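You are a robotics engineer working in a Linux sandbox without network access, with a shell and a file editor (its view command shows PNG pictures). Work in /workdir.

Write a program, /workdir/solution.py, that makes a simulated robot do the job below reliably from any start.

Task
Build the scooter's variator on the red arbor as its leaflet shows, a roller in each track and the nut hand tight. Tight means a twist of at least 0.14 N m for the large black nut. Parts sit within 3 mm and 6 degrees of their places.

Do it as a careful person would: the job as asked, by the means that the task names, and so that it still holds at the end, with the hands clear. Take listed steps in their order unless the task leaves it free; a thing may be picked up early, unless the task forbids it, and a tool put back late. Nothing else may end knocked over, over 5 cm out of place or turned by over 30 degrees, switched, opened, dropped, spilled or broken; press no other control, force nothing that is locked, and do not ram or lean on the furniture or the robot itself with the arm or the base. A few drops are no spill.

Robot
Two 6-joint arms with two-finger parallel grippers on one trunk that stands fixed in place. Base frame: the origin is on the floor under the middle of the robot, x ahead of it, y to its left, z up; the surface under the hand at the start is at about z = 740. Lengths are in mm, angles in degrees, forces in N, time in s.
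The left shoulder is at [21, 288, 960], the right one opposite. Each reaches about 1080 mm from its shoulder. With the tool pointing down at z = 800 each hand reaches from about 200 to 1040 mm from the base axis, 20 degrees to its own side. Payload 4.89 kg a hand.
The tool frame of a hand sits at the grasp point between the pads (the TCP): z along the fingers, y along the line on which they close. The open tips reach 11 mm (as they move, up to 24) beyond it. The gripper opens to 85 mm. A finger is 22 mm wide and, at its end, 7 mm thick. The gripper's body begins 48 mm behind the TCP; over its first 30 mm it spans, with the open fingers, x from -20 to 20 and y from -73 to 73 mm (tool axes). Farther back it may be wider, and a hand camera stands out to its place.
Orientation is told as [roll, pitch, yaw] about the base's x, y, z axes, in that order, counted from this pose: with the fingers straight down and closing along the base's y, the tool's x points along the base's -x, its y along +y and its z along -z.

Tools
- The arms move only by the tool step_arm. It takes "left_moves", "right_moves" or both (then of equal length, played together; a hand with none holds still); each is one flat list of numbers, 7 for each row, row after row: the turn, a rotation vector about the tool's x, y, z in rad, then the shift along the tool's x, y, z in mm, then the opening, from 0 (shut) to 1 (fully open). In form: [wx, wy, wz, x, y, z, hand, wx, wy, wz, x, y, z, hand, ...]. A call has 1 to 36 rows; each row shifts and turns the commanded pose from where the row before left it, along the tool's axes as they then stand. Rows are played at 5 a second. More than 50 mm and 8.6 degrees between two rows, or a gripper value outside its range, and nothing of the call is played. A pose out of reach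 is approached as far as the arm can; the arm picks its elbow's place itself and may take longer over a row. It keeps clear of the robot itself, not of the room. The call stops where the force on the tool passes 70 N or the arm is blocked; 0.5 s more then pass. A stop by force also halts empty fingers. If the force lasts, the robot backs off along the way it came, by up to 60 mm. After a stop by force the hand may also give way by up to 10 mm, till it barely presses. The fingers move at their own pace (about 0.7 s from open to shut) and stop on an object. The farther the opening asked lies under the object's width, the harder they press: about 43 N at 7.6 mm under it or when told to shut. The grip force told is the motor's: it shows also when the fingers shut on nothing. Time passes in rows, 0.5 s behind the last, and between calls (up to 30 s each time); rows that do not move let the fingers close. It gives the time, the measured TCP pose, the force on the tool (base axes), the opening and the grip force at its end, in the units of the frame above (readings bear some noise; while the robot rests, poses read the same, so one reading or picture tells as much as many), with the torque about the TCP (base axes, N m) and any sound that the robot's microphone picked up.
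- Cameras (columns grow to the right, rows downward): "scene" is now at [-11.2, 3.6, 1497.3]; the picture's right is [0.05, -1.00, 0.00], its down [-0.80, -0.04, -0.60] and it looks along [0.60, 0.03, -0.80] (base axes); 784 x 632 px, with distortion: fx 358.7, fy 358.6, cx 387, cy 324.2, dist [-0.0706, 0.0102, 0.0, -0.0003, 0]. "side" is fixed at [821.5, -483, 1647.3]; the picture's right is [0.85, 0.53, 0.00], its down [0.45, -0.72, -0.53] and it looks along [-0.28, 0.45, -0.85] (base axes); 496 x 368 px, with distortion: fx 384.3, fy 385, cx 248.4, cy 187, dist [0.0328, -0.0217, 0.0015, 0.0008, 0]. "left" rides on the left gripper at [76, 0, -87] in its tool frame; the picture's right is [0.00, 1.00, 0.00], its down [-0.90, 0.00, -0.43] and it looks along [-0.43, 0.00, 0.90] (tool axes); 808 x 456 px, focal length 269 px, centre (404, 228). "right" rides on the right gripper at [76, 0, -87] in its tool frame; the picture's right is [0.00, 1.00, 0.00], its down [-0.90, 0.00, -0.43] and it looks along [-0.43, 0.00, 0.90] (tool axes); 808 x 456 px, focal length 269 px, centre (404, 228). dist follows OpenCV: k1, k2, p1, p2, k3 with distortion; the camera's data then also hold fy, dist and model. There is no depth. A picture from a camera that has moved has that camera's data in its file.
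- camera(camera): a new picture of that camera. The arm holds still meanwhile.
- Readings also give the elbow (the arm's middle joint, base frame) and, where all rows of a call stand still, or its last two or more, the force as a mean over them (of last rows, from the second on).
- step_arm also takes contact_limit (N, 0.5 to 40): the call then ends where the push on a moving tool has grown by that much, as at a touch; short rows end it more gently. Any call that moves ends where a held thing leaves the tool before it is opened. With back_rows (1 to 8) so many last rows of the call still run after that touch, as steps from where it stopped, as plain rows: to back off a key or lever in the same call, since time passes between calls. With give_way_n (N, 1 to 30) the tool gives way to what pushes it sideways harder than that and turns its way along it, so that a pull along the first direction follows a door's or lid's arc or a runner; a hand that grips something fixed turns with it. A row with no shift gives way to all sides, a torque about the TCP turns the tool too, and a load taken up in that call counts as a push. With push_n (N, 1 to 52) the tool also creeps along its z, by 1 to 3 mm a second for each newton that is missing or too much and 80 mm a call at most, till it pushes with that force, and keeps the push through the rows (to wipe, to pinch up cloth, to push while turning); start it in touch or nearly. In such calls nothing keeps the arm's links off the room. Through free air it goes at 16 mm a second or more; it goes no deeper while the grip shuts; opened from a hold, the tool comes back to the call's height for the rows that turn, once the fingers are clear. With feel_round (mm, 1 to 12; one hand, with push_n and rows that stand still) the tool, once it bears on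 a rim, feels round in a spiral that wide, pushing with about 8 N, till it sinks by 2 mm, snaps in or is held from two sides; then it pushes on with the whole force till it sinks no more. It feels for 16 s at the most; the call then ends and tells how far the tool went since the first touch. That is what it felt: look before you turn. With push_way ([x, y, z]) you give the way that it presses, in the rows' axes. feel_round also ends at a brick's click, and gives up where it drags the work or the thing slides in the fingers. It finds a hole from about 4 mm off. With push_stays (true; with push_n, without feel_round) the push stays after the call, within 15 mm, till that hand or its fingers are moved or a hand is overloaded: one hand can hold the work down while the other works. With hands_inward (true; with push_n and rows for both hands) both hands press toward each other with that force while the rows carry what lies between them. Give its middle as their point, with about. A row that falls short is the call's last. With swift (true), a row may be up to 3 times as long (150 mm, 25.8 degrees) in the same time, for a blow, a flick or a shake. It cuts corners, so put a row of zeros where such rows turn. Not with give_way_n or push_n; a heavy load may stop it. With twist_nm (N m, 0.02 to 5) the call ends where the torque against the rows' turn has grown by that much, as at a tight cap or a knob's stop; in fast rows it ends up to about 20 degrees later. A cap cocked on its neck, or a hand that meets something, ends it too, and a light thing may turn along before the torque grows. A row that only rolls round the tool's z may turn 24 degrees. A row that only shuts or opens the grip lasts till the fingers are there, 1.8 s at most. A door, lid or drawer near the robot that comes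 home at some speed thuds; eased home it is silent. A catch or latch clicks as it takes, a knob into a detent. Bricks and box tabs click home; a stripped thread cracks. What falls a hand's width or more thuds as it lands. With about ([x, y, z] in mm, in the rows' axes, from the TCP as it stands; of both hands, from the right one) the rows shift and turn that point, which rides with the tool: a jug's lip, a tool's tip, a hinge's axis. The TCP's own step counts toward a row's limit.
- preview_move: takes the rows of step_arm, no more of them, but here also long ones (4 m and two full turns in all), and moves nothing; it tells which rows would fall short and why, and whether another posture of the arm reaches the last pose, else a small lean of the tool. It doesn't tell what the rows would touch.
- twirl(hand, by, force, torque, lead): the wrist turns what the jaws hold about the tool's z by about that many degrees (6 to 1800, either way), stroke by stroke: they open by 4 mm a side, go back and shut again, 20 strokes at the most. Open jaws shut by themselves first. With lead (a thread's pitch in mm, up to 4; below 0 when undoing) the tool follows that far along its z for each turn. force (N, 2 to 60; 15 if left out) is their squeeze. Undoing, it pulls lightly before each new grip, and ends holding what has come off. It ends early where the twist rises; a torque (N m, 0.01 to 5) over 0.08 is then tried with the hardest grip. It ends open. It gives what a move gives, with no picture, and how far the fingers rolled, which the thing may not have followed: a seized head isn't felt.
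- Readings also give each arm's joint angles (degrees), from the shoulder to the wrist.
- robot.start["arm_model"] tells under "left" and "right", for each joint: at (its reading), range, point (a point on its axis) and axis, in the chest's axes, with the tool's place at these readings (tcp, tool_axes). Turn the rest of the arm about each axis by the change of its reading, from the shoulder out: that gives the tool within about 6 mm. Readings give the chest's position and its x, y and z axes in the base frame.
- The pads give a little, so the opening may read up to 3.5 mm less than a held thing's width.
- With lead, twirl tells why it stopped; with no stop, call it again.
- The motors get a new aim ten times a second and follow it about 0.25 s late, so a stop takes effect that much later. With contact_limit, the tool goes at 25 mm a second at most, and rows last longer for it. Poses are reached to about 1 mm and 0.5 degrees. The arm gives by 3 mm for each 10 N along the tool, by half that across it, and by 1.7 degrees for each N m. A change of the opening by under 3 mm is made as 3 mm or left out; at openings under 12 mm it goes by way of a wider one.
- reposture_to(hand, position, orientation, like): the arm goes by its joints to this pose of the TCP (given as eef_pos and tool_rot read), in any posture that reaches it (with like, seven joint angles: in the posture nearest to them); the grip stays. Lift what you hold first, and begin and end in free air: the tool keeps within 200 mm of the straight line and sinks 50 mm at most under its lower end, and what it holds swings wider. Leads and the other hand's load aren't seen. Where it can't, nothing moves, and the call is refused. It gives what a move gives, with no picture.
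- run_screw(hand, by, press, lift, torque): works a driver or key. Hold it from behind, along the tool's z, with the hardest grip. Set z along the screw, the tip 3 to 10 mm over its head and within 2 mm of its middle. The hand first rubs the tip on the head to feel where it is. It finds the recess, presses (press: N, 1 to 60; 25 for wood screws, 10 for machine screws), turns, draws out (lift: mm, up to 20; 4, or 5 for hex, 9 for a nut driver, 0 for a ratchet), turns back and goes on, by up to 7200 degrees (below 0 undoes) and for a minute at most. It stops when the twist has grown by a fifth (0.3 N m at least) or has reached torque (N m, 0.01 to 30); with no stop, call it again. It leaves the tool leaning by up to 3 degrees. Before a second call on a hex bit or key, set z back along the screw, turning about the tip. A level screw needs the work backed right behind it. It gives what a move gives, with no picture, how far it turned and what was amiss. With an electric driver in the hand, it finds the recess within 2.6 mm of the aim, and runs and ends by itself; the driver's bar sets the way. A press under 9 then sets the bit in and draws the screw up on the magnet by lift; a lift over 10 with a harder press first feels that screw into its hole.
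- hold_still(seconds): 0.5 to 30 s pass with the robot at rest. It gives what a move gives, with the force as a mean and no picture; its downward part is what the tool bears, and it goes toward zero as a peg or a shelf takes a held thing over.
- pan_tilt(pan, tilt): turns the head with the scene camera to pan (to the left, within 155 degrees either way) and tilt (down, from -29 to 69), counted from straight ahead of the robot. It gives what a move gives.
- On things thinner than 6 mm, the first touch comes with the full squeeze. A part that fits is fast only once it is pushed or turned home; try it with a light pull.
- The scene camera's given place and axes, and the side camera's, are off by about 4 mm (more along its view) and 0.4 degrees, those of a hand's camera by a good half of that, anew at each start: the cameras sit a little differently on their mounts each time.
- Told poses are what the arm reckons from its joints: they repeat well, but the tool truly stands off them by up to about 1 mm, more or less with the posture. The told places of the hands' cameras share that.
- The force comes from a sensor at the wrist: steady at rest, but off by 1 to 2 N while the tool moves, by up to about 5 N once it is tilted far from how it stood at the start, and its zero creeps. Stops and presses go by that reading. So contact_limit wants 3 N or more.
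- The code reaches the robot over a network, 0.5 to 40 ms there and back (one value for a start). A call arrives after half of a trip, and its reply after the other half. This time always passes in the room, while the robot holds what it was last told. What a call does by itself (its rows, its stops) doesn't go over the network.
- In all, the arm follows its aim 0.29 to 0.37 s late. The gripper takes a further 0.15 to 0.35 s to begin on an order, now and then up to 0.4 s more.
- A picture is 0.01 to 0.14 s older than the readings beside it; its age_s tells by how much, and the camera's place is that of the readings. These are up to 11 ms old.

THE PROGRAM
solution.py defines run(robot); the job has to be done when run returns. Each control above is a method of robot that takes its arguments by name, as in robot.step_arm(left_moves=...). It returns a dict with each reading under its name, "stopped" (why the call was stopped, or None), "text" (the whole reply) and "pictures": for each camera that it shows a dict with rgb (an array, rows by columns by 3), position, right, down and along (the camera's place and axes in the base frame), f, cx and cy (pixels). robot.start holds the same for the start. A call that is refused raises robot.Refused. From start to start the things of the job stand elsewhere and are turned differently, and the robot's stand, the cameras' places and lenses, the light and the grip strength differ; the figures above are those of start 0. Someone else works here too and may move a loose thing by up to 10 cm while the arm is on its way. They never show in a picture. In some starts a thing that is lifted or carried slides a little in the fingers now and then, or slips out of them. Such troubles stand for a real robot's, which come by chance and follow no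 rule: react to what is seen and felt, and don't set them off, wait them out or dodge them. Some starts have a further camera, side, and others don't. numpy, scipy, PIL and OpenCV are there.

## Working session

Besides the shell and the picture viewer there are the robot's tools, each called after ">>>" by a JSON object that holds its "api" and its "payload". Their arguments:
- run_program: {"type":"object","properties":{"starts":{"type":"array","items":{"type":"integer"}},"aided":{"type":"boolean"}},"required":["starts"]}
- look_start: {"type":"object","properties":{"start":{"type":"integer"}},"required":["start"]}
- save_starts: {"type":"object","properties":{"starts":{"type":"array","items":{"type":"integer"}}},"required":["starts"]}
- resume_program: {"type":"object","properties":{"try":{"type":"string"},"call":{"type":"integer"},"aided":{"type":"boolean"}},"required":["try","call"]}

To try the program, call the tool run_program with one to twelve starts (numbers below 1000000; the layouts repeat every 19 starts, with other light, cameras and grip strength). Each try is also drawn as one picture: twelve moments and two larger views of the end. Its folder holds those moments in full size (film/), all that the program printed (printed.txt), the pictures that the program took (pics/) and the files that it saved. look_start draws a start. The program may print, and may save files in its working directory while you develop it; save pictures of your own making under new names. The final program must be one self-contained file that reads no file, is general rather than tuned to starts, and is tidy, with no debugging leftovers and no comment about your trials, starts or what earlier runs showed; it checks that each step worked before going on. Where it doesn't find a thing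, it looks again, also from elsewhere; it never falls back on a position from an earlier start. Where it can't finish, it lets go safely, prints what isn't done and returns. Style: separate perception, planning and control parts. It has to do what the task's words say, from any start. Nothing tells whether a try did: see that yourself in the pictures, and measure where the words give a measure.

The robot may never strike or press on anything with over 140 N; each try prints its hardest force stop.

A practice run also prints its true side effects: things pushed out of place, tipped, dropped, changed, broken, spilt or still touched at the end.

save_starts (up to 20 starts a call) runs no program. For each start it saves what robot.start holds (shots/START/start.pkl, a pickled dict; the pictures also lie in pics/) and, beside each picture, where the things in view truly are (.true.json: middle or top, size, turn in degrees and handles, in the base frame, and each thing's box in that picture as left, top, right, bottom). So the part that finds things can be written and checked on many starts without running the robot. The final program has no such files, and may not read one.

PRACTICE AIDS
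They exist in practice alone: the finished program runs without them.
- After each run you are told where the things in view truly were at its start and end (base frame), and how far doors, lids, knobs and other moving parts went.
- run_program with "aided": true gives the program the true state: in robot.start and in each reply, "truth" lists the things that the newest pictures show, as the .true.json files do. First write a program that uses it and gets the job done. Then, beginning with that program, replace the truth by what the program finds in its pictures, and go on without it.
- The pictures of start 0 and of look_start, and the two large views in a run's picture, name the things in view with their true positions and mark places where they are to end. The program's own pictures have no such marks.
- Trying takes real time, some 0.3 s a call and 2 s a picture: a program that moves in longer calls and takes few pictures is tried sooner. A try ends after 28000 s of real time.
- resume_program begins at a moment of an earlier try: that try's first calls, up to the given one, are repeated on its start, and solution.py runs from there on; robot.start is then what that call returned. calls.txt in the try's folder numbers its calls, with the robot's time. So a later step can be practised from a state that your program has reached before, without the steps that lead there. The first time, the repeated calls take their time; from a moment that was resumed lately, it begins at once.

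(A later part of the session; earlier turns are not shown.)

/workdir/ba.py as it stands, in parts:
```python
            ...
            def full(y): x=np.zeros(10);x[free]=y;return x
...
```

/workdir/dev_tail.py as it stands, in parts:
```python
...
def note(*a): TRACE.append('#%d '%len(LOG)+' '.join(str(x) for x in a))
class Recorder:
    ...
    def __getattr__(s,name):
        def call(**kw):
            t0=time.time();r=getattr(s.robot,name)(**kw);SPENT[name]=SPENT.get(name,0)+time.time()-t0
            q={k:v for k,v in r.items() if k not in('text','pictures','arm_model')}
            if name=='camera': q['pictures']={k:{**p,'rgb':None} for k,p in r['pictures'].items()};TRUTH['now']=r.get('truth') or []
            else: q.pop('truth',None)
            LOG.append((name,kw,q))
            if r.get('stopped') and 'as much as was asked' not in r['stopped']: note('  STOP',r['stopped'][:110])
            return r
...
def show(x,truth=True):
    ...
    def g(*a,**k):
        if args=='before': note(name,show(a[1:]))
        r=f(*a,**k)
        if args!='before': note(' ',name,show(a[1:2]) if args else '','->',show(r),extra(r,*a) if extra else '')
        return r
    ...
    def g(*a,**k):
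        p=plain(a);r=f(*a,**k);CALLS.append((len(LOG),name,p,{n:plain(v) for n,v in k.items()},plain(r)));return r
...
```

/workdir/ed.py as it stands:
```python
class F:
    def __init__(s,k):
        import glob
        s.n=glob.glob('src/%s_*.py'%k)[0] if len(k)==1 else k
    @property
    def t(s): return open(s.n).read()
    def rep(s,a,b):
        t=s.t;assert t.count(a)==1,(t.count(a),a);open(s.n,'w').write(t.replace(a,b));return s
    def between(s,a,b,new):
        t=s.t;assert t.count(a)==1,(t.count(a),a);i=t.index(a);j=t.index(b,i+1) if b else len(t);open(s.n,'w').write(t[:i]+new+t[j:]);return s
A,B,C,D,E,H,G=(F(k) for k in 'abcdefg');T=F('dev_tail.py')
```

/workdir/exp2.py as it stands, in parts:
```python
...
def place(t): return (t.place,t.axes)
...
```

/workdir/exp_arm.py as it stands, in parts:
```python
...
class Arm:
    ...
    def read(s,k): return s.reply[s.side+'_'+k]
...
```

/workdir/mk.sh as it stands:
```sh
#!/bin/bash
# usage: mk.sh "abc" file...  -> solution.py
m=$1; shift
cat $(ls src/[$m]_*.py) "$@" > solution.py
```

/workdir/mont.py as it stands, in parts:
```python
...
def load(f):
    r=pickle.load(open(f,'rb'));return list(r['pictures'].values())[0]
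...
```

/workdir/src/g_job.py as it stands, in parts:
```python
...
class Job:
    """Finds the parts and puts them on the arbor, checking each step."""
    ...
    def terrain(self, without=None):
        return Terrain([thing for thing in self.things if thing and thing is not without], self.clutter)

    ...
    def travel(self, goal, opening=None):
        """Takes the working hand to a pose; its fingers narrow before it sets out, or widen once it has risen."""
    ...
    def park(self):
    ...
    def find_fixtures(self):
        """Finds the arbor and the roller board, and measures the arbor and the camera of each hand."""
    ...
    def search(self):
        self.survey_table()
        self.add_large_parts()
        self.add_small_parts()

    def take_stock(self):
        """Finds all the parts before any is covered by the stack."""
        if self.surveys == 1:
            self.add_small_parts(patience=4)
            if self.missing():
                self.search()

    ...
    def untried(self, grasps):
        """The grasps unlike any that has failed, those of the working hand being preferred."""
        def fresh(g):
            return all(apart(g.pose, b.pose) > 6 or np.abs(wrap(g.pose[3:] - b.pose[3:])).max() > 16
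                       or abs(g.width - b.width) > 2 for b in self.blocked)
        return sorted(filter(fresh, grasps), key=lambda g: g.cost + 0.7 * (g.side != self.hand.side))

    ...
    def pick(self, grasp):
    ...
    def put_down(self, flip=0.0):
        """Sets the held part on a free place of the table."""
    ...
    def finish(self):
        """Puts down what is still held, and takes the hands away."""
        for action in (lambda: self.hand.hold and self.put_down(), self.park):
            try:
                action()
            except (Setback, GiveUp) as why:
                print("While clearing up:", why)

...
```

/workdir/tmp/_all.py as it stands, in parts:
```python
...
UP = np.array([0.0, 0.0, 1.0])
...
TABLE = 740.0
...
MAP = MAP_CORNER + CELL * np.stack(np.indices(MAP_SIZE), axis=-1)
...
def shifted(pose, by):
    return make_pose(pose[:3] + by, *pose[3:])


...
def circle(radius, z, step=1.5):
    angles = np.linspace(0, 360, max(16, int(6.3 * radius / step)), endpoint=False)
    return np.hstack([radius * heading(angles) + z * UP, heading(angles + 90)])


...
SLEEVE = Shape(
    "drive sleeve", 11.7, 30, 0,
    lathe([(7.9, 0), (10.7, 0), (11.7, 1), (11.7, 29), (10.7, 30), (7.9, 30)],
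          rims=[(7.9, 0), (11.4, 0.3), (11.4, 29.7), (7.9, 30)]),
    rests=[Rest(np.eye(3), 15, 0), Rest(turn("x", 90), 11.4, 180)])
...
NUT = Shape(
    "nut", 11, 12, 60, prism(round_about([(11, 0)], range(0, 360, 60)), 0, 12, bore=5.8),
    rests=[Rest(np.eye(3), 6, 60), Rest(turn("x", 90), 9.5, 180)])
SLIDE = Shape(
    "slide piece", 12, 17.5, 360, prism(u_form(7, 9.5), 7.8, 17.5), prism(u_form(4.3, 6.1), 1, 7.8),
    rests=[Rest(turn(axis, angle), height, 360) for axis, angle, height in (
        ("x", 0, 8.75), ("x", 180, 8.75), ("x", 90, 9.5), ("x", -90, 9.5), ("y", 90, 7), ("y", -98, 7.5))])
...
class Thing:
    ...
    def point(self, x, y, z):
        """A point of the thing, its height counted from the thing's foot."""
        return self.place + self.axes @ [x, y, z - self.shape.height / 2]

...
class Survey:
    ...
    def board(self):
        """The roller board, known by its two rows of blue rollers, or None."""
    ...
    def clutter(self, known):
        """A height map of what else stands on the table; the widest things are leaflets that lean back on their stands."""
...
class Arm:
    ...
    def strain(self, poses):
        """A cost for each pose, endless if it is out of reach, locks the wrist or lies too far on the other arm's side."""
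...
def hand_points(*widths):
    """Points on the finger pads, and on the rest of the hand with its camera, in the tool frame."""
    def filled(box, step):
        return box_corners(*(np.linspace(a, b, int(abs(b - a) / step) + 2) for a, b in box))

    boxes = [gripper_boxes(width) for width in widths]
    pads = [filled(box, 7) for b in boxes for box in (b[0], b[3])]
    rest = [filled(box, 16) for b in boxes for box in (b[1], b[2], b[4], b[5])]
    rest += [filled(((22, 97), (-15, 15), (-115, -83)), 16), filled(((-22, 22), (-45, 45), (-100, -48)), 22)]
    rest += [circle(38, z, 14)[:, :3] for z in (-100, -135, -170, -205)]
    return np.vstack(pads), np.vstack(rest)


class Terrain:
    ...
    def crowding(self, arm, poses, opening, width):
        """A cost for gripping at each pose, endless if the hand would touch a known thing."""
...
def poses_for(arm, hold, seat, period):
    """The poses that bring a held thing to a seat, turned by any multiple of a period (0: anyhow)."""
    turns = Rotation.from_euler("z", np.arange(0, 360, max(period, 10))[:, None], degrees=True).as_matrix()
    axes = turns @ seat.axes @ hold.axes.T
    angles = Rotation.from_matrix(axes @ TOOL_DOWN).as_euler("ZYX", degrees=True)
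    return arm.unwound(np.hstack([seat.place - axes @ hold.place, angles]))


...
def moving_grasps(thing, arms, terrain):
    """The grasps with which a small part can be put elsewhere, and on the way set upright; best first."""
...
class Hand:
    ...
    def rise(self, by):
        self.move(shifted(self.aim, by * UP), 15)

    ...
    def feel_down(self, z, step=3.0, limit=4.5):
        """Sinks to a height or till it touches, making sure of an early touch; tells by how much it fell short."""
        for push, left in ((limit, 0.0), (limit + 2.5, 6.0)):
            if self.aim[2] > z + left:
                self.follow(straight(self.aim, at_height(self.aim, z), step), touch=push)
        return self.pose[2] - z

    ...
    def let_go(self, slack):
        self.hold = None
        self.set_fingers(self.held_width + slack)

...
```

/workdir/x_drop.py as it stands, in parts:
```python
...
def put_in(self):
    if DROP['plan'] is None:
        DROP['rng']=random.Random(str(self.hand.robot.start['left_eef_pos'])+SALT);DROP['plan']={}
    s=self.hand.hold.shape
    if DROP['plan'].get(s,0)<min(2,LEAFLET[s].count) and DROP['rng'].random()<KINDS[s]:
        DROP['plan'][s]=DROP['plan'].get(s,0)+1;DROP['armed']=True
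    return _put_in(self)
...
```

```bash
cd /workdir && cat sl2.py; python3 sl2.py $(ls runs | grep -E "^0(26|27|28|35|36|41)_") | cut -c1-200
```

```text
# real slips: where, and where the thing came to lie
import sys,glob,pickle,re,numpy as np,collections
cnt=collections.Counter();sl=collections.Counter();rows=[]
for d in sorted(sum((glob.glob('runs/%s*'%a) for a in sys.argv[1:]),[])):
    try: start,log,*_=pickle.load(open(d+'/log.pkl','rb'))
    except Exception: continue
    T=open(d+'/trace.txt').read()
    m=re.search(r'<arbor \[(.*?)\]',T)
    if not m: continue
    arb=np.array(eval(m.group(1)))
    for k in re.findall(r'in_fingers  -> <(\w+)',T): cnt[k]+=1
    for m in re.finditer(r'#(\d+) SETBACK (?:the|a) (.*?) has (slipped|slid).*',T):
        n=int(m.group(1))
        if re.search(r'#(%d|%d) DROP'%(n-1,n-2),T): continue
        f=re.findall(r'#(\d+)   in_fingers  -> <(\w+) \[(.*?)\].*? w([\d.]+)',T[:m.start()])
        if not f: continue
        n0,name,p0,w=f[-1];p0=np.array(eval(p0));sl[name]+=1
        kw,r=log[n-1][1:];side='left' if 'left_moves' in kw or kw.get('camera')=='left' else 'right'
        p=np.array([l[2] for l in log[:n] if l[0]!='camera'][-1][side+'_eef_pos'])
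        before=[l[2].get('truth') for l in log[:n] if l[0]=='camera'][-1] or []
        seen={}
        for l in [l for l in log[n:] if l[0]=='camera'][:16]:
            for t in l[2].get('truth') or []:
                if name in t['name'] and (name not in('roller','piece') or 'cup' not in t['name'] and not any(b['name']==t['name'] and np.linalg.norm(np.array(b['centre'])-t['centre'])<4 and np.linalg.norm(b['centre']-p0)>4 for b in before)): seen.setdefault(tuple(np.round(np.array(t['centre'])/9)),t)
        ts=sorted(seen.values(),key=lambda t:np.linalg.norm(t['centre']-p))[:1]
        rows.append('%-7s%s #%d+%d %s w%s hand went %.0f z%.0f '%(name,d[5:],int(n0),n-int(n0),m.group(3),w,np.hypot(*(p-p0)[:2]),p[2])+str(['from pick %.0f r%.0f z%d t%d'%(np.hypot(*(t['centre']-p0)[:2]),np.hypot(*(t['centre']-arb)[:2]),t['centre'][2],t['tilt']) for t in ts]))
print('\n'.join(sorted(rows)));print({k:'%d/%d'%(sl[k],v) for k,v in cnt.items()})
cup    035_start119 #312+2 slipped w36.0 hand went 0 z805 ['from pick 2 r324 z760 t0']
face   026_start6 #289+3 slipped w30.8 hand went 78 z940 ['from pick 54 r128 z765 t9']
face   027_start105 #172+3 slipped w29.2 hand went 125 z940 ['from pick 124 r184 z763 t7']
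face   027_start105 #271+3 slipped w29.6 hand went 185 z939 ['from pick 88 r151 z757 t0']
face   027_start105 #366+3 slipped w28.4 hand went 147 z942 []
face   027_start109 #173+2 slipped w28.9 hand went 1 z812 ['from pick 6 r161 z757 t0']
face   035_start124 #166+3 slipped w28.3 hand went 50 z949 ['from pick 15 r138 z757 t0']
gear   041_start138 #787+3 slipped w55.2 hand went 1 z806 ['from pick 0 r377 z745 t0']
nut    027_start102 #826+2 slipped w18.7 hand went 0 z787 []
nut    027_start108 #941+2 slipped w18.7 hand went 0 z787 []
nut    028_start110 #749+3 slipped w18.6 hand went 99 z858 []
nut    035_start128 #918+4 slid w18.8 hand went 164 z917 []
nut    041_start146 #897+4 slipped w18.7 hand went 209 z795 []
piece  035_start119 #635+3 slipped w18.7 hand went 0 z840 ['from pick 2 r154 z749 t0']
piece  036_start130 #697+4 slipped w18.6 hand went 69 z883 ['from pick 45 r130 z749 t90']
piece  036_start130 #825+3 slipped w19.4 hand went 92 z904 ['from pick 53 r112 z749 t0']
piece  036_start132 #605+3 slipped w19.1 hand went 33 z849 ['from pick 27 r136 z749 t0']
piece  041_start145 #606+4 slipped w18.8 hand went 105 z818 ['from pick 96 r264 z747 t90']
plate  028_start110 #544+8 slipped w24.7 hand went 225 z895 ['from pick 224 r1 z847 t0']
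plate  036_start128 #741+4 slipped w24.9 hand went 170 z924 ['from pick 169 r110 z758 t8']
plate  036_start130 #508+3 slipped w24.7 hand went 39 z888 ['from pick 7 r169 z746 t0']
plate  036_start135 #523+3 slipped w25.0 hand went 0 z808 ['from pick 0 r172 z746 t0']
plate  041_start147 #594+3 slipped w24.9 hand went 3 z858 ['from pick 1 r175 z746 t0']
roller 027_start100 #567+3 slipped w14.0 hand went 76 z865 ['from pick 39 r279 z757 t180']
roller 027_start103 #616+2 slid w14.0 hand went 1 z803 ['from pick 126 r162 z749 t90']
roller 027_start103 #723+3 slipped w14.0 hand went 119 z853 ['from pick 58 r215 z758 t11']
roller 027_start108 #554+3 slipped w14.1 hand went 58 z840 []
roller 028_start114 #341+2 slipped w14.0 hand went 0 z803 ['from pick 7 r179 z760 t81']
roller 028_start114 #405+3 slipped w14.0 hand went 70 z870 ['from pick 260 r32 z856 t90']
roller 028_start116 #339+3 slipped w14.0 hand went 47 z856 []
roller 036_start128 #499+3 slipped w13.9 hand went 153 z889 ['from pick 210 r32 z856 t89']
roller 041_start143 #570+3 slipped w14.0 hand went 178 z849 ['from pick 121 r189 z757 t0']
roller 041_start146 #454+3 slipped w13.9 hand went 167 z896 ['from pick 254 r32 z856 t90']
shim   028_start111 #308+2 slipped w28.0 hand went 1 z791 ['from pick 9 r224 z751 t180']
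shim   035_start128 #329+2 slipped w28.7 hand went 0 z799 ['from pick 0 r204 z760 t0']
sleeve 027_start100 #188+3 slipped w24.1 hand went 163 z813 ['from pick 161 r154 z755 t0']
sleeve 027_start103 #372+3 slipped w22.0 hand went 135 z846 ['from pick 74 r326 z751 t90']
sleeve 027_start103 #459+3 slipped w22.4 hand went 41 z841 ['from pick 57 r344 z751 t90']
sleeve 028_start105 #321+3 slipped w22.0 hand went 228 z882 ['from pick 252 r166 z751 t90']
sleeve 041_start138 #288+3 slipped w22.4 hand went 72 z821 ['from pick 25 r308 z751 t90']
washer 035_start122 #904+2 slipped w25.1 hand went 0 z799 ['from pick 1 r246 z760 t0']
{'sleeve': '5/98', 'face': '6/75', 'shim': '2/61', 'cup': '1/64', 'roller': '10/396', 'plate': '5/66', 'piece': '5/321', 'gear': '1/56', 'washer': '1/56', 'nut': '5/95'}
```

```bash
cd /workdir && cat > t47.py <<'EOF'
# where the small parts lie in the 19 layouts, in the arbor's frame
import pickle,glob,re,numpy as np,cv2
im=np.full((760,1200,3),255,np.uint8)
def px(p): return (int(600-p[1]*1.1),int(380-p[0]*1.1))
seen={}
for d in sorted(glob.glob('runs/0[34][156]_*'))[::-1]:
    n=int(d.split('start')[1])%19
    if n in seen or d[5:8]<'035': continue
    st,log,_=pickle.load(open(d+'/log.pkl','rb'));T=open(d+'/trace.txt').read()
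    m=re.search(r'<arbor \[(.*?)\] y([-\d.]+)',T);arb=np.array(eval(m.group(1)));yaw=float(m.group(2))
    m=re.search(r'<board \[(.*?)\] y([-\d.]+)',T);b=np.array(eval(m.group(1)));by=float(m.group(2))
    nut=np.array(eval(re.search(r'<nut \[(.*?)\]',T).group(1)))
    ts=[(t['name'].split()[-1],np.array(t['centre']),t['tilt']) for t in st['truth']]+[('nut',nut,0)]
    seen[n]=1;o=[]
    for name,c,tilt in ts:
        if name in('piece','sleeve','nut'):
            others=sorted((np.hypot(*(c-c2)[:2])-dict(face=56,cup=56,plate=51,gear=28).get(n2,0),n2) for n2,c2,_ in ts+[('post',arb,0)] if c2 is not c)
            o.append('%s z%d t%d %s%d'%(name[:2],c[2],tilt,others[0][1][:3],others[0][0]))
            cv2.circle(im,px(c-arb),5,dict(piece=(0,160,0),sleeve=(255,0,0),nut=(0,0,0))[name],-1)
        elif name in('face','cup','plate','gear'): cv2.circle(im,px(c-arb),3,(0,0,255),1)
        elif name in ('weight','shim','washer'): cv2.circle(im,px(c-arb),2,(200,160,160),-1)
    print(n,arb[:2].round(),yaw,by,' | '.join(o))
cv2.rectangle(im,px((67,67)),px((-67,-67)),(0,0,255))
cv2.imwrite('tmp/a.png',im)
EOF
python3 t47.py
```

```text
14 [652. 110.] 7.0 7.0 sl z755 t0 wei81 | pi z750 t90 pla-16 | pi z749 t0 shi70 | pi z749 t0 was107 | nu z745 t0 pie85
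13 [627. -38.] 3.9 3.8 sl z751 t90 pos108 | pi z759 t99 wei28 | pi z749 t0 was95 | pi z749 t0 wei76 | nu z745 t0 wei51
12 [683.  91.] -4.5 -1.8 sl z755 t0 pla55 | pi z749 t0 was126 | pi z749 t0 wei109 | pi z749 t0 sle60 | nu z757 t0 wei34
11 [665. -20.] 6.4 11.5 sl z755 t0 shi107 | pi z759 t0 pos64 | pi z749 t0 pla60 | pi z749 t0 nut84 | nu z745 t0 pie84
10 [617.  22.] 3.3 3.5 sl z755 t0 pie66 | pi z749 t0 sle66 | pi z749 t0 pla81 | pi z759 t0 was59 | nu z745 t0 wei105
9 [605.  15.] -5.0 -4.7 sl z755 t0 wei149 | pi z749 t90 pla18 | pi z749 t0 shi76 | pi z749 t0 wei95 | nu z746 t0 wei80
8 [643.  66.] -5.9 5.4 sl z751 t90 was105 | pi z759 t0 pos45 | pi z759 t100 wei31 | pi z749 t0 gea51 | nu z745 t0 was141
7 [599.   2.] -4.7 -4.4 sl z755 t0 wei134 | pi z759 t0 pos33 | pi z749 t0 shi76 | pi z749 t0 pla77 | nu z746 t0 was144
6 [578.  35.] -0.9 -3.1 sl z755 t0 pie71 | pi z749 t0 fac123 | pi z749 t0 pie58 | pi z749 t0 pie58 | nu z746 t0 was123
5 [635. -11.] -4.6 -2.6 sl z765 t0 pos35 | pi z749 t0 pie119 | pi z749 t0 was79 | pi z759 t0 pos36 | nu z745 t0 shi68
4 [598.  -1.] 4.1 4.2 sl z755 t0 fac58 | pi z749 t0 pla102 | pi z759 t0 was46 | pi z749 t0 was145 | nu z749 t0 wei59
3 [600. -46.] 6.7 8.9 sl z751 t90 pie63 | pi z759 t0 sle63 | pi z749 t0 pie126 | pi z749 t0 nut87 | nu z745 t0 pie87
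2 [619.  20.] -2.3 -2.2 sl z755 t0 was117 | pi z749 t0 pie126 | pi z749 t0 nut63 | pi z759 t0 wei40 | nu z750 t0 wei50
1 [626. -60.] -1.7 0.4 sl z755 t0 pie98 | pi z749 t0 sle98 | pi z749 t0 was89 | pi z749 t0 nut174 | nu z746 t0 wei100
0 [591.  -8.] 0.2 -4.3 sl z755 t0 pie89 | pi z749 t0 pla83 | pi z759 t0 shi62 | pi z749 t0 sle89 | nu z755 t0 pos34
18 [663.  60.] 3.3 4.4 sl z755 t0 pie78 | pi z749 t0 sle78 | pi z759 t0 was41 | pi z749 t0 wei57 | nu z745 t0 pie103
17 [646. -19.] 4.4 4.9 sl z755 t0 gea85 | pi z749 t0 nut80 | pi z759 t0 pos30 | pi z749 t0 wei101 | nu z755 t0 was46
16 [604. -29.] 0.6 0.7 sl z755 t0 shi85 | pi z749 t0 fac105 | pi z749 t0 pie59 | pi z749 t0 pie59 | nu z745 t0 wei115
15 [627.  84.] -1.7 1.8 sl z755 t0 pla76 | pi z759 t0 pos49 | pi z749 t0 wei104 | pi z749 t0 was171 | nu z745 t0 wei111
```

View /workdir/tmp/a.png

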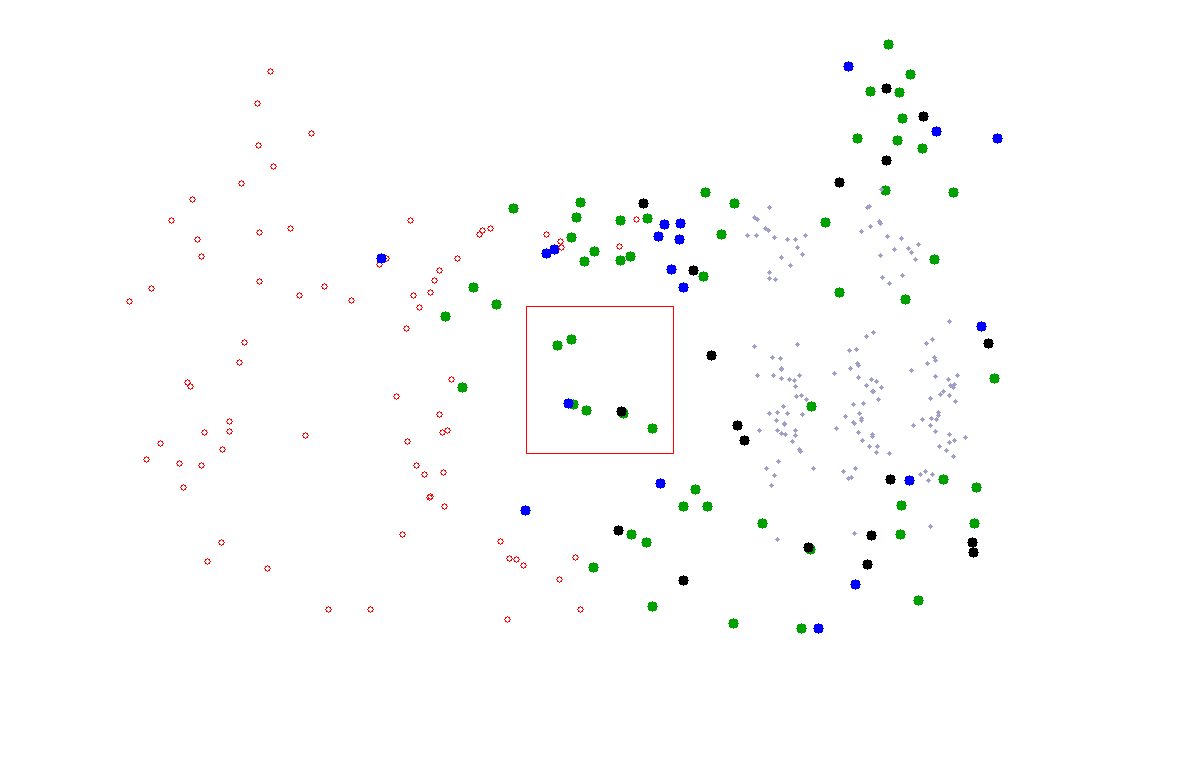

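```bash
cd /workdir && cat > tmp/e.py <<'EOF'
from ed import *
E.rep("rest += [circle(38, z, 14)[:, :3] for z in (-100, -135, -170, -205)]","rest += [circle(r, z, 14)[:, :3] for r, z in ((30, -82), (38, -100), (38, -135), (38, -170), (38, -205))]")
EOF
PYTHONPATH=. python3 tmp/e.py
cat > x_scramble.py <<'EOF'

# ---- development only: scatters the small parts anew before the job
import random
SCRAMBLE='a'
_job=_run
def scatter(job,thing,rng):
    grasps=job.untried([g for g in moving_grasps(thing,job.arms,job.terrain(thing)) if not g.flip])
    if not grasps: return
    job.pick(min(grasps,key=lambda g:g.cost+2*(g.side=='left')))
    hand,held,ter,arb=job.hand,job.hand.held,job.terrain(),job.stack.arbor
    u=rng.random()
    for k in range(300):
        U=rng.uniform
        p=arb.point(U(-70,70),U(-70,70),0) if u<.18 and k<100 else job.board.point(U(-128,128),U(-114,114),0) if u<.5 and k<100 else arb.place+[U(-230,310),U(-360,120),0]
        near=np.linalg.norm(MAP-p[:2],axis=-1)<15
        level=ter.known[near].max()
        if level>TABLE+15 or job.clutter[np.linalg.norm(MAP-p[:2],axis=-1)<35].max()>TABLE+25 or (u>=.5 and level>TABLE+1): continue
        seat=replace(held,place=np.array([p[0],p[1],level+2+held.place[2]-held.foot]))
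        poses=poses_for(hand.arm,hand.hold,seat,0)
        for up in (0,6,12):
            c=hand.arm.strain(poses)+ter.crowding(hand.arm,poses+[0,0,up,0,0,0],hand.held_width+7,hand.held_width)
            if (c<5).any(): break
        else: continue
        goal=shifted(poses[rng.choice(list(np.flatnonzero(c<5)))],up*UP);break
    job.travel(shifted(goal,20*UP));hand.feel_down(goal[2],3);job.loose.append(hand.held);note('SCATTER',show(hand.held,False));hand.let_go(7);hand.rise(35)
def _run(robot):
    rng=random.Random(str(robot.start['left_eef_pos'])+SCRAMBLE)
    job=Job(robot);job.park();job.hand=job.hands['left'];job.find_fixtures();job.take_stock()
    for thing in [t for t in job.loose if t.shape in (SLEEVE,SLIDE,NUT)]:
        try:
            if job.hand.hold: job.put_down()
            scatter(job,thing,rng)
        except Setback: pass
    job.finish()
    robot.start={**robot.start,**{k:v for k,v in job.hand.reply.items() if k!='pictures'}}
    TRACE[:]=[l for l in TRACE if 'SCATTER' in l];note('BEGIN')
    _job(robot)
EOF
./mk.sh a-g dev_tail.py x_scramble.py && python3 -c "import solution"
```

```text
(no output)
```

>>> {"api": "run_program", "payload": {"starts": [148,149,150,151,152,153,154,155,156,157], "aided": true}}

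```text
start 148: the simulator could not run this start; take another

start 149: the simulator could not run this start; take another

start 150: the program ran to its end; ended at 1878 s after 1024 calls; force stops 0; side effects: none; picture: runs/042_start150/film.png
truly, at the start (base frame, mm): vaned pulley face middle [437.0, -2.0, 757.0], turned 40.0 degrees; ribbed roller cup middle [582.0, 325.0, 760.0], turned -125.0 degrees; notched ramp plate middle [767.0, -36.0, 746.0], turned -93.0 degrees; starter gear middle [780.0, 291.0, 745.0], turned -127.0 degrees; wide copper shim middle [793.0, -159.0, 760.0], turned -85.0 degrees; steel drive sleeve middle [756.0, 180.0, 755.0], turned 62.0 degrees; gold washer middle [802.0, -262.0, 760.0], turned -85.0 degrees; blue roller weight middle [616.0, -180.0, 759.0], turned 5.0 degrees; blue roller weight middle [623.0, -249.0, 759.0], turned 5.0 degrees; blue roller weight middle [629.0, -319.0, 759.0], turned 5.0 degrees; blue roller weight middle [666.0, -175.0, 759.0], turned 5.0 degrees; blue roller weight middle [672.0, -245.0, 759.0], turned 5.0 degrees; blue roller weight middle [678.0, -315.0, 759.0], turned 5.0 degrees; cream slide piece middle [923.0, -301.0, 749.0], turned -121.0 degrees; cream slide piece middle [618.0, -6.0, 759.0], turned -124.0 degrees; cream slide piece middle [531.0, -293.0, 749.0], turned -166.0 degrees
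truly, at the end (base frame, mm): vaned pulley face middle [645.0, -19.0, 793.0], turned 46.0 degrees; ribbed roller cup middle [645.0, -19.0, 831.0], turned 150.0 degrees; notched ramp plate middle [645.0, -18.0, 847.0], turned -90.0 degrees; starter gear middle [646.0, -19.0, 858.0], turned -157.0 degrees; wide copper shim middle [645.0, -19.0, 810.0], turned -89.0 degrees; steel drive sleeve middle [646.0, -19.0, 826.0], turned -2.0 degrees; gold washer middle [645.0, -19.0, 864.0], turned 0.0 degrees; blue roller weight middle [620.0, -33.0, 831.0], turned -150.0 degrees; blue roller weight middle [620.0, -5.0, 831.0], turned 150.0 degrees; blue roller weight middle [644.0, 10.0, 831.0], turned 90.0 degrees; blue roller weight middle [670.0, -4.0, 831.0], turned 30.0 degrees; blue roller weight middle [670.0, -33.0, 831.0], turned -29.0 degrees; blue roller weight middle [644.0, -48.0, 831.0], turned -90.0 degrees; cream slide piece middle [667.0, 19.0, 846.0], turned 61.0 degrees; cream slide piece middle [601.0, -19.0, 845.0], turned -180.0 degrees; cream slide piece middle [666.0, -55.0, 846.0], turned -61.0 degrees
The variator is built and its nut is hand tight.
calls 1024 real 4876 cpu 253 {'ste': 2058, 'cam': 229, 'twi': 203} setbacks 2

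start 151: the program ran to its end; ended at 2232 s after 1188 calls; force stops 0; side effects: none; picture: runs/042_start151/film.png
truly, at the start (base frame, mm): vaned pulley face middle [663.0, 195.0, 757.0], turned 95.0 degrees; ribbed roller cup middle [605.0, 459.0, 760.0], turned -89.0 degrees; notched ramp plate middle [775.0, 422.0, 746.0], turned -2.0 degrees; starter gear middle [454.0, 268.0, 745.0], turned 17.0 degrees; wide copper shim middle [794.0, -83.0, 760.0], turned -85.0 degrees; steel drive sleeve middle [804.0, 1.0, 755.0], turned 51.0 degrees; gold washer middle [802.0, -186.0, 760.0], turned -85.0 degrees; blue roller weight middle [617.0, -102.0, 759.0], turned 5.0 degrees; blue roller weight middle [623.0, -172.0, 759.0], turned 5.0 degrees; blue roller weight middle [628.0, -242.0, 759.0], turned 5.0 degrees; blue roller weight middle [667.0, -98.0, 759.0], turned 5.0 degrees; blue roller weight middle [673.0, -168.0, 759.0], turned 5.0 degrees; blue roller weight middle [678.0, -238.0, 759.0], turned 5.0 degrees; cream slide piece middle [824.0, 77.0, 749.0], turned 14.0 degrees; cream slide piece middle [806.0, -145.0, 759.0], turned -62.0 degrees; cream slide piece middle [572.0, -253.0, 749.0], turned 104.0 degrees
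truly, at the end (base frame, mm): vaned pulley face middle [663.0, 59.0, 793.0], turned 104.0 degrees; ribbed roller cup middle [664.0, 60.0, 831.0], turned -95.0 degrees; notched ramp plate middle [663.0, 59.0, 847.0], turned -95.0 degrees; starter gear middle [662.0, 60.0, 858.0], turned -3.0 degrees; wide copper shim middle [663.0, 60.0, 810.0], turned -120.0 degrees; steel drive sleeve middle [663.0, 60.0, 826.0], turned 149.0 degrees; gold washer middle [663.0, 59.0, 864.0], turned 10.0 degrees; blue roller weight middle [662.0, 31.0, 830.0], turned -95.0 degrees; blue roller weight middle [687.0, 44.0, 830.0], turned -35.0 degrees; blue roller weight middle [666.0, 89.0, 831.0], turned 85.0 degrees; blue roller weight middle [637.0, 48.0, 830.0], turned -155.0 degrees; blue roller weight middle [689.0, 73.0, 830.0], turned 25.0 degrees; blue roller weight middle [639.0, 76.0, 830.0], turned 145.0 degrees; cream slide piece middle [682.0, 20.0, 845.0], turned -65.0 degrees; cream slide piece middle [688.0, 94.0, 845.0], turned 55.0 degrees; cream slide piece middle [620.0, 64.0, 845.0], turned 174.0 degrees
The variator is built and its nut is hand tight.
calls 1188 real 5326 cpu 444 {'ste': 2293, 'cam': 280, 'twi': 205} setbacks 3

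start 152: the program ran to its end; ended at 2049 s after 991 calls; force stops 0; side effects: none; picture: runs/042_start152/film.png
truly, at the start (base frame, mm): vaned pulley face middle [429.0, 74.0, 757.0], turned -81.0 degrees; ribbed roller cup middle [426.0, 348.0, 760.0], turned 135.0 degrees; notched ramp plate middle [696.0, 192.0, 746.0], turned 163.0 degrees; starter gear middle [843.0, 303.0, 745.0], turned 98.0 degrees; wide copper shim middle [719.0, -186.0, 760.0], turned -94.0 degrees; steel drive sleeve middle [719.0, -80.0, 755.0], turned 23.0 degrees; gold washer middle [711.0, -289.0, 760.0], turned -94.0 degrees; blue roller weight middle [542.0, -177.0, 759.0], turned -4.0 degrees; blue roller weight middle [536.0, -247.0, 759.0], turned -4.0 degrees; blue roller weight middle [531.0, -317.0, 759.0], turned -4.0 degrees; blue roller weight middle [592.0, -181.0, 759.0], turned -4.0 degrees; blue roller weight middle [586.0, -251.0, 759.0], turned -4.0 degrees; blue roller weight middle [581.0, -321.0, 759.0], turned -4.0 degrees; cream slide piece middle [584.0, 117.0, 749.0], turned 85.0 degrees; cream slide piece middle [671.0, -226.0, 759.0], turned -50.0 degrees; cream slide piece middle [699.0, 6.0, 749.0], turned 27.0 degrees
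truly, at the end (base frame, mm): vaned pulley face middle [592.0, -9.0, 793.0], turned -81.0 degrees; ribbed roller cup middle [592.0, -8.0, 831.0], turned 149.0 degrees; notched ramp plate middle [591.0, -8.0, 847.0], turned 150.0 degrees; starter gear middle [591.0, -8.0, 858.0], turned 68.0 degrees; wide copper shim middle [591.0, -8.0, 810.0], turned -81.0 degrees; steel drive sleeve middle [592.0, -8.0, 826.0], turned 59.0 degrees; gold washer middle [591.0, -8.0, 864.0], turned -83.0 degrees; blue roller weight middle [617.0, 7.0, 831.0], turned 29.0 degrees; blue roller weight middle [593.0, -37.0, 831.0], turned -91.0 degrees; blue roller weight middle [593.0, 21.0, 831.0], turned 90.0 degrees; blue roller weight middle [567.0, -21.0, 831.0], turned -151.0 degrees; blue roller weight middle [617.0, -22.0, 831.0], turned -31.0 degrees; blue roller weight middle [567.0, 7.0, 831.0], turned 150.0 degrees; cream slide piece middle [614.0, 29.0, 846.0], turned 59.0 degrees; cream slide piece middle [549.0, -8.0, 846.0], turned 180.0 degrees; cream slide piece middle [613.0, -46.0, 846.0], turned -60.0 degrees
The variator is built and its nut is hand tight.
calls 991 real 5140 cpu 231 {'ste': 2405, 'cam': 230, 'twi': 242} setbacks 0

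start 153: the program ran to its end; ended at 2073 s after 977 calls; force stops 0; side effects: none; picture: runs/042_start153/film.png
truly, at the start (base frame, mm): vaned pulley face middle [519.0, 95.0, 757.0], turned 141.0 degrees; ribbed roller cup middle [579.0, 277.0, 760.0], turned 85.0 degrees; notched ramp plate middle [736.0, 134.0, 746.0], turned 85.0 degrees; starter gear middle [790.0, 310.0, 745.0], turned 46.0 degrees; wide copper shim middle [753.0, -231.0, 760.0], turned -90.0 degrees; steel drive sleeve middle [726.0, -125.0, 755.0], turned -52.0 degrees; gold washer middle [754.0, -334.0, 760.0], turned -90.0 degrees; blue roller weight middle [575.0, -237.0, 759.0], turned 0.0 degrees; blue roller weight middle [576.0, -307.0, 759.0], turned 0.0 degrees; blue roller weight middle [576.0, -377.0, 759.0], turned 0.0 degrees; blue roller weight middle [625.0, -237.0, 759.0], turned 0.0 degrees; blue roller weight middle [626.0, -307.0, 759.0], turned 0.0 degrees; blue roller weight middle [626.0, -377.0, 759.0], turned 0.0 degrees; cream slide piece middle [773.0, -39.0, 749.0], turned -3.0 degrees; cream slide piece middle [843.0, -331.0, 749.0], turned 145.0 degrees; cream slide piece middle [400.0, -243.0, 749.0], turned -91.0 degrees
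truly, at the end (base frame, mm): vaned pulley face middle [626.0, -59.0, 793.0], turned 85.0 degrees; ribbed roller cup middle [627.0, -61.0, 831.0], turned 30.0 degrees; notched ramp plate middle [626.0, -60.0, 847.0], turned 29.0 degrees; starter gear middle [625.0, -60.0, 858.0], turned 10.0 degrees; wide copper shim middle [626.0, -60.0, 810.0], turned -86.0 degrees; steel drive sleeve middle [626.0, -60.0, 826.0], turned 93.0 degrees; gold washer middle [626.0, -59.0, 864.0], turned -51.0 degrees; blue roller weight middle [601.0, -75.0, 831.0], turned -151.0 degrees; blue roller weight middle [602.0, -47.0, 831.0], turned 150.0 degrees; blue roller weight middle [626.0, -90.0, 831.0], turned -91.0 degrees; blue roller weight middle [652.0, -46.0, 831.0], turned 30.0 degrees; blue roller weight middle [652.0, -75.0, 831.0], turned -30.0 degrees; blue roller weight middle [627.0, -32.0, 831.0], turned 90.0 degrees; cream slide piece middle [583.0, -60.0, 846.0], turned 180.0 degrees; cream slide piece middle [648.0, -98.0, 846.0], turned -60.0 degrees; cream slide piece middle [649.0, -24.0, 846.0], turned 59.0 degrees
The variator is built and its nut is hand tight.
calls 977 real 5143 cpu 245 {'ste': 2243, 'cam': 347, 'twi': 283} setbacks 0

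start 154: the program ran to its end; ended at 1802 s after 995 calls; force stops 0; side effects: none; picture: runs/042_start154/film.png
truly, at the start (base frame, mm): vaned pulley face middle [573.0, 158.0, 757.0], turned 119.0 degrees; ribbed roller cup middle [522.0, 398.0, 760.0], turned 88.0 degrees; notched ramp plate middle [755.0, 126.0, 746.0], turned 3.0 degrees; starter gear middle [696.0, 293.0, 745.0], turned -3.0 degrees; wide copper shim middle [733.0, -165.0, 760.0], turned -92.0 degrees; steel drive sleeve middle [845.0, -286.0, 755.0], turned 44.0 degrees; gold washer middle [729.0, -267.0, 760.0], turned -92.0 degrees; blue roller weight middle [556.0, -162.0, 759.0], turned -2.0 degrees; blue roller weight middle [553.0, -232.0, 759.0], turned -2.0 degrees; blue roller weight middle [550.0, -302.0, 759.0], turned -2.0 degrees; blue roller weight middle [605.0, -164.0, 759.0], turned -2.0 degrees; blue roller weight middle [602.0, -234.0, 759.0], turned -2.0 degrees; blue roller weight middle [600.0, -304.0, 759.0], turned -2.0 degrees; cream slide piece middle [398.0, -102.0, 749.0], turned 160.0 degrees; cream slide piece middle [520.0, -67.0, 749.0], turned 117.0 degrees; cream slide piece middle [621.0, -339.0, 759.0], turned -75.0 degrees
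truly, at the end (base frame, mm): vaned pulley face middle [620.0, 19.0, 793.0], turned 135.0 degrees; ribbed roller cup middle [619.0, 20.0, 831.0], turned 30.0 degrees; notched ramp plate middle [619.0, 20.0, 847.0], turned 30.0 degrees; starter gear middle [619.0, 19.0, 858.0], turned -30.0 degrees; wide copper shim middle [619.0, 19.0, 810.0], turned -84.0 degrees; steel drive sleeve middle [619.0, 20.0, 826.0], turned -82.0 degrees; gold washer middle [619.0, 20.0, 864.0], turned -41.0 degrees; blue roller weight middle [619.0, -9.0, 831.0], turned -89.0 degrees; blue roller weight middle [644.0, 5.0, 831.0], turned -30.0 degrees; blue roller weight middle [619.0, 49.0, 831.0], turned 90.0 degrees; blue roller weight middle [594.0, 6.0, 831.0], turned -149.0 degrees; blue roller weight middle [644.0, 35.0, 831.0], turned 30.0 degrees; blue roller weight middle [594.0, 34.0, 831.0], turned 151.0 degrees; cream slide piece middle [641.0, -17.0, 846.0], turned -59.0 degrees; cream slide piece middle [640.0, 57.0, 846.0], turned 61.0 degrees; cream slide piece middle [576.0, 20.0, 846.0], turned -180.0 degrees
The variator is built and its nut is hand tight.
calls 995 real 4874 cpu 287 {'ste': 1929, 'cam': 252, 'twi': 185} setbacks 0

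start 155: the simulator could not run this start; take another

start 156: the simulator could not run this start; take another

start 157: the program did not end by itself; ended at 570 s after 325 calls; force stops 0; side effects: none; picture: runs/042_start157/film.png
truly, at the start (base frame, mm): vaned pulley face middle [520.0, 131.0, 757.0], turned -91.0 degrees; ribbed roller cup middle [669.0, 312.0, 760.0], turned 69.0 degrees; notched ramp plate middle [682.0, 165.0, 746.0], turned 170.0 degrees; starter gear middle [848.0, 300.0, 745.0], turned 83.0 degrees; wide copper shim middle [733.0, -165.0, 760.0], turned -93.0 degrees; steel drive sleeve middle [614.0, 18.0, 765.0], turned 45.0 degrees; gold washer middle [728.0, -268.0, 760.0], turned -93.0 degrees; blue roller weight middle [555.0, -162.0, 759.0], turned -3.0 degrees; blue roller weight middle [552.0, -232.0, 759.0], turned -3.0 degrees; blue roller weight middle [549.0, -302.0, 759.0], turned -3.0 degrees; blue roller weight middle [605.0, -165.0, 759.0], turned -3.0 degrees; blue roller weight middle [602.0, -234.0, 759.0], turned -3.0 degrees; blue roller weight middle [599.0, -304.0, 759.0], turned -3.0 degrees; cream slide piece middle [487.0, -53.0, 749.0], turned -92.0 degrees; cream slide piece middle [807.0, -270.0, 749.0], turned 88.0 degrees; cream slide piece middle [605.0, -32.0, 759.0], turned -114.0 degrees
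truly, at the end (base frame, mm): vaned pulley face middle [520.0, 131.0, 757.0], turned -91.0 degrees; ribbed roller cup middle [669.0, 312.0, 760.0], turned 69.0 degrees; notched ramp plate middle [682.0, 165.0, 746.0], turned 170.0 degrees; starter gear middle [848.0, 300.0, 745.0], turned 83.0 degrees; wide copper shim middle [733.0, -165.0, 760.0], turned -93.0 degrees; steel drive sleeve middle [577.0, -46.0, 765.0], turned 175.0 degrees; gold washer middle [728.0, -268.0, 760.0], turned -93.0 degrees; blue roller weight middle [555.0, -162.0, 759.0], turned -3.0 degrees; blue roller weight middle [552.0, -232.0, 759.0], turned -3.0 degrees; blue roller weight middle [549.0, -302.0, 759.0], turned -3.0 degrees; blue roller weight middle [605.0, -165.0, 759.0], turned -3.0 degrees; blue roller weight middle [602.0, -234.0, 759.0], turned -3.0 degrees; blue roller weight middle [599.0, -304.0, 759.0], turned -3.0 degrees; cream slide piece middle [595.0, -334.0, 760.0], turned -53.0 degrees; cream slide piece middle [649.0, -75.0, 759.0], turned -125.0 degrees; cream slide piece middle [461.0, -198.0, 749.0], turned -166.0 degrees
```

```bash
cd /workdir; free -m; cat /sys/fs/cgroup/memory.max /sys/fs/cgroup/memory.peak /sys/fs/cgroup/memory.events 2>&1; dmesg 2>&1 | tail -5 | cut -c1-200; df -h /workdir | tail -1; du -sh runs; for n in 148 149 155 156 157; do ls runs/042_start$n | tr '\n' ' '; echo; tail -2 runs/042_start$n/printed.txt 2>/dev/null| cut -c1-200; tail -1 runs/042_start$n/calls.txt 2>/dev/null | cut -c1-100; done; ps aux --sort=-rss | head -4 | cut -c1-160
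```

```text
               total        used        free      shared  buff/cache   available
Mem:            3984         383        3565          13         291        3601
Swap:              0           0           0
cat: /sys/fs/cgroup/memory.max: No such file or directory
cat: /sys/fs/cgroup/memory.peak: No such file or directory
cat: /sys/fs/cgroup/memory.events: No such file or directory
bash: line 481: dmesg: command not found
/dev/vda        252G   15G   68G  18% /
13G	runs
pics printed.txt solution.py 
pics printed.txt solution.py 
pics printed.txt solution.py 
pics printed.txt solution.py 
calls.txt film film.png pics printed.txt solution.py 
325 570.3 s camera
USER       PID %CPU %MEM    VSZ   RSS TTY      STAT START   TIME COMMAND
root         1  0.7  0.3  67716 14728 ?        S<Ll Jan03   7:36 /process_api --firecracker-init --addr 0.0.0.0:2024 --max-ws-buffer-size 32768 --block-local-co
agent    10859  0.0  0.1   7112  4228 ?        R    12:56   0:00 ps aux --sort=-rss
```

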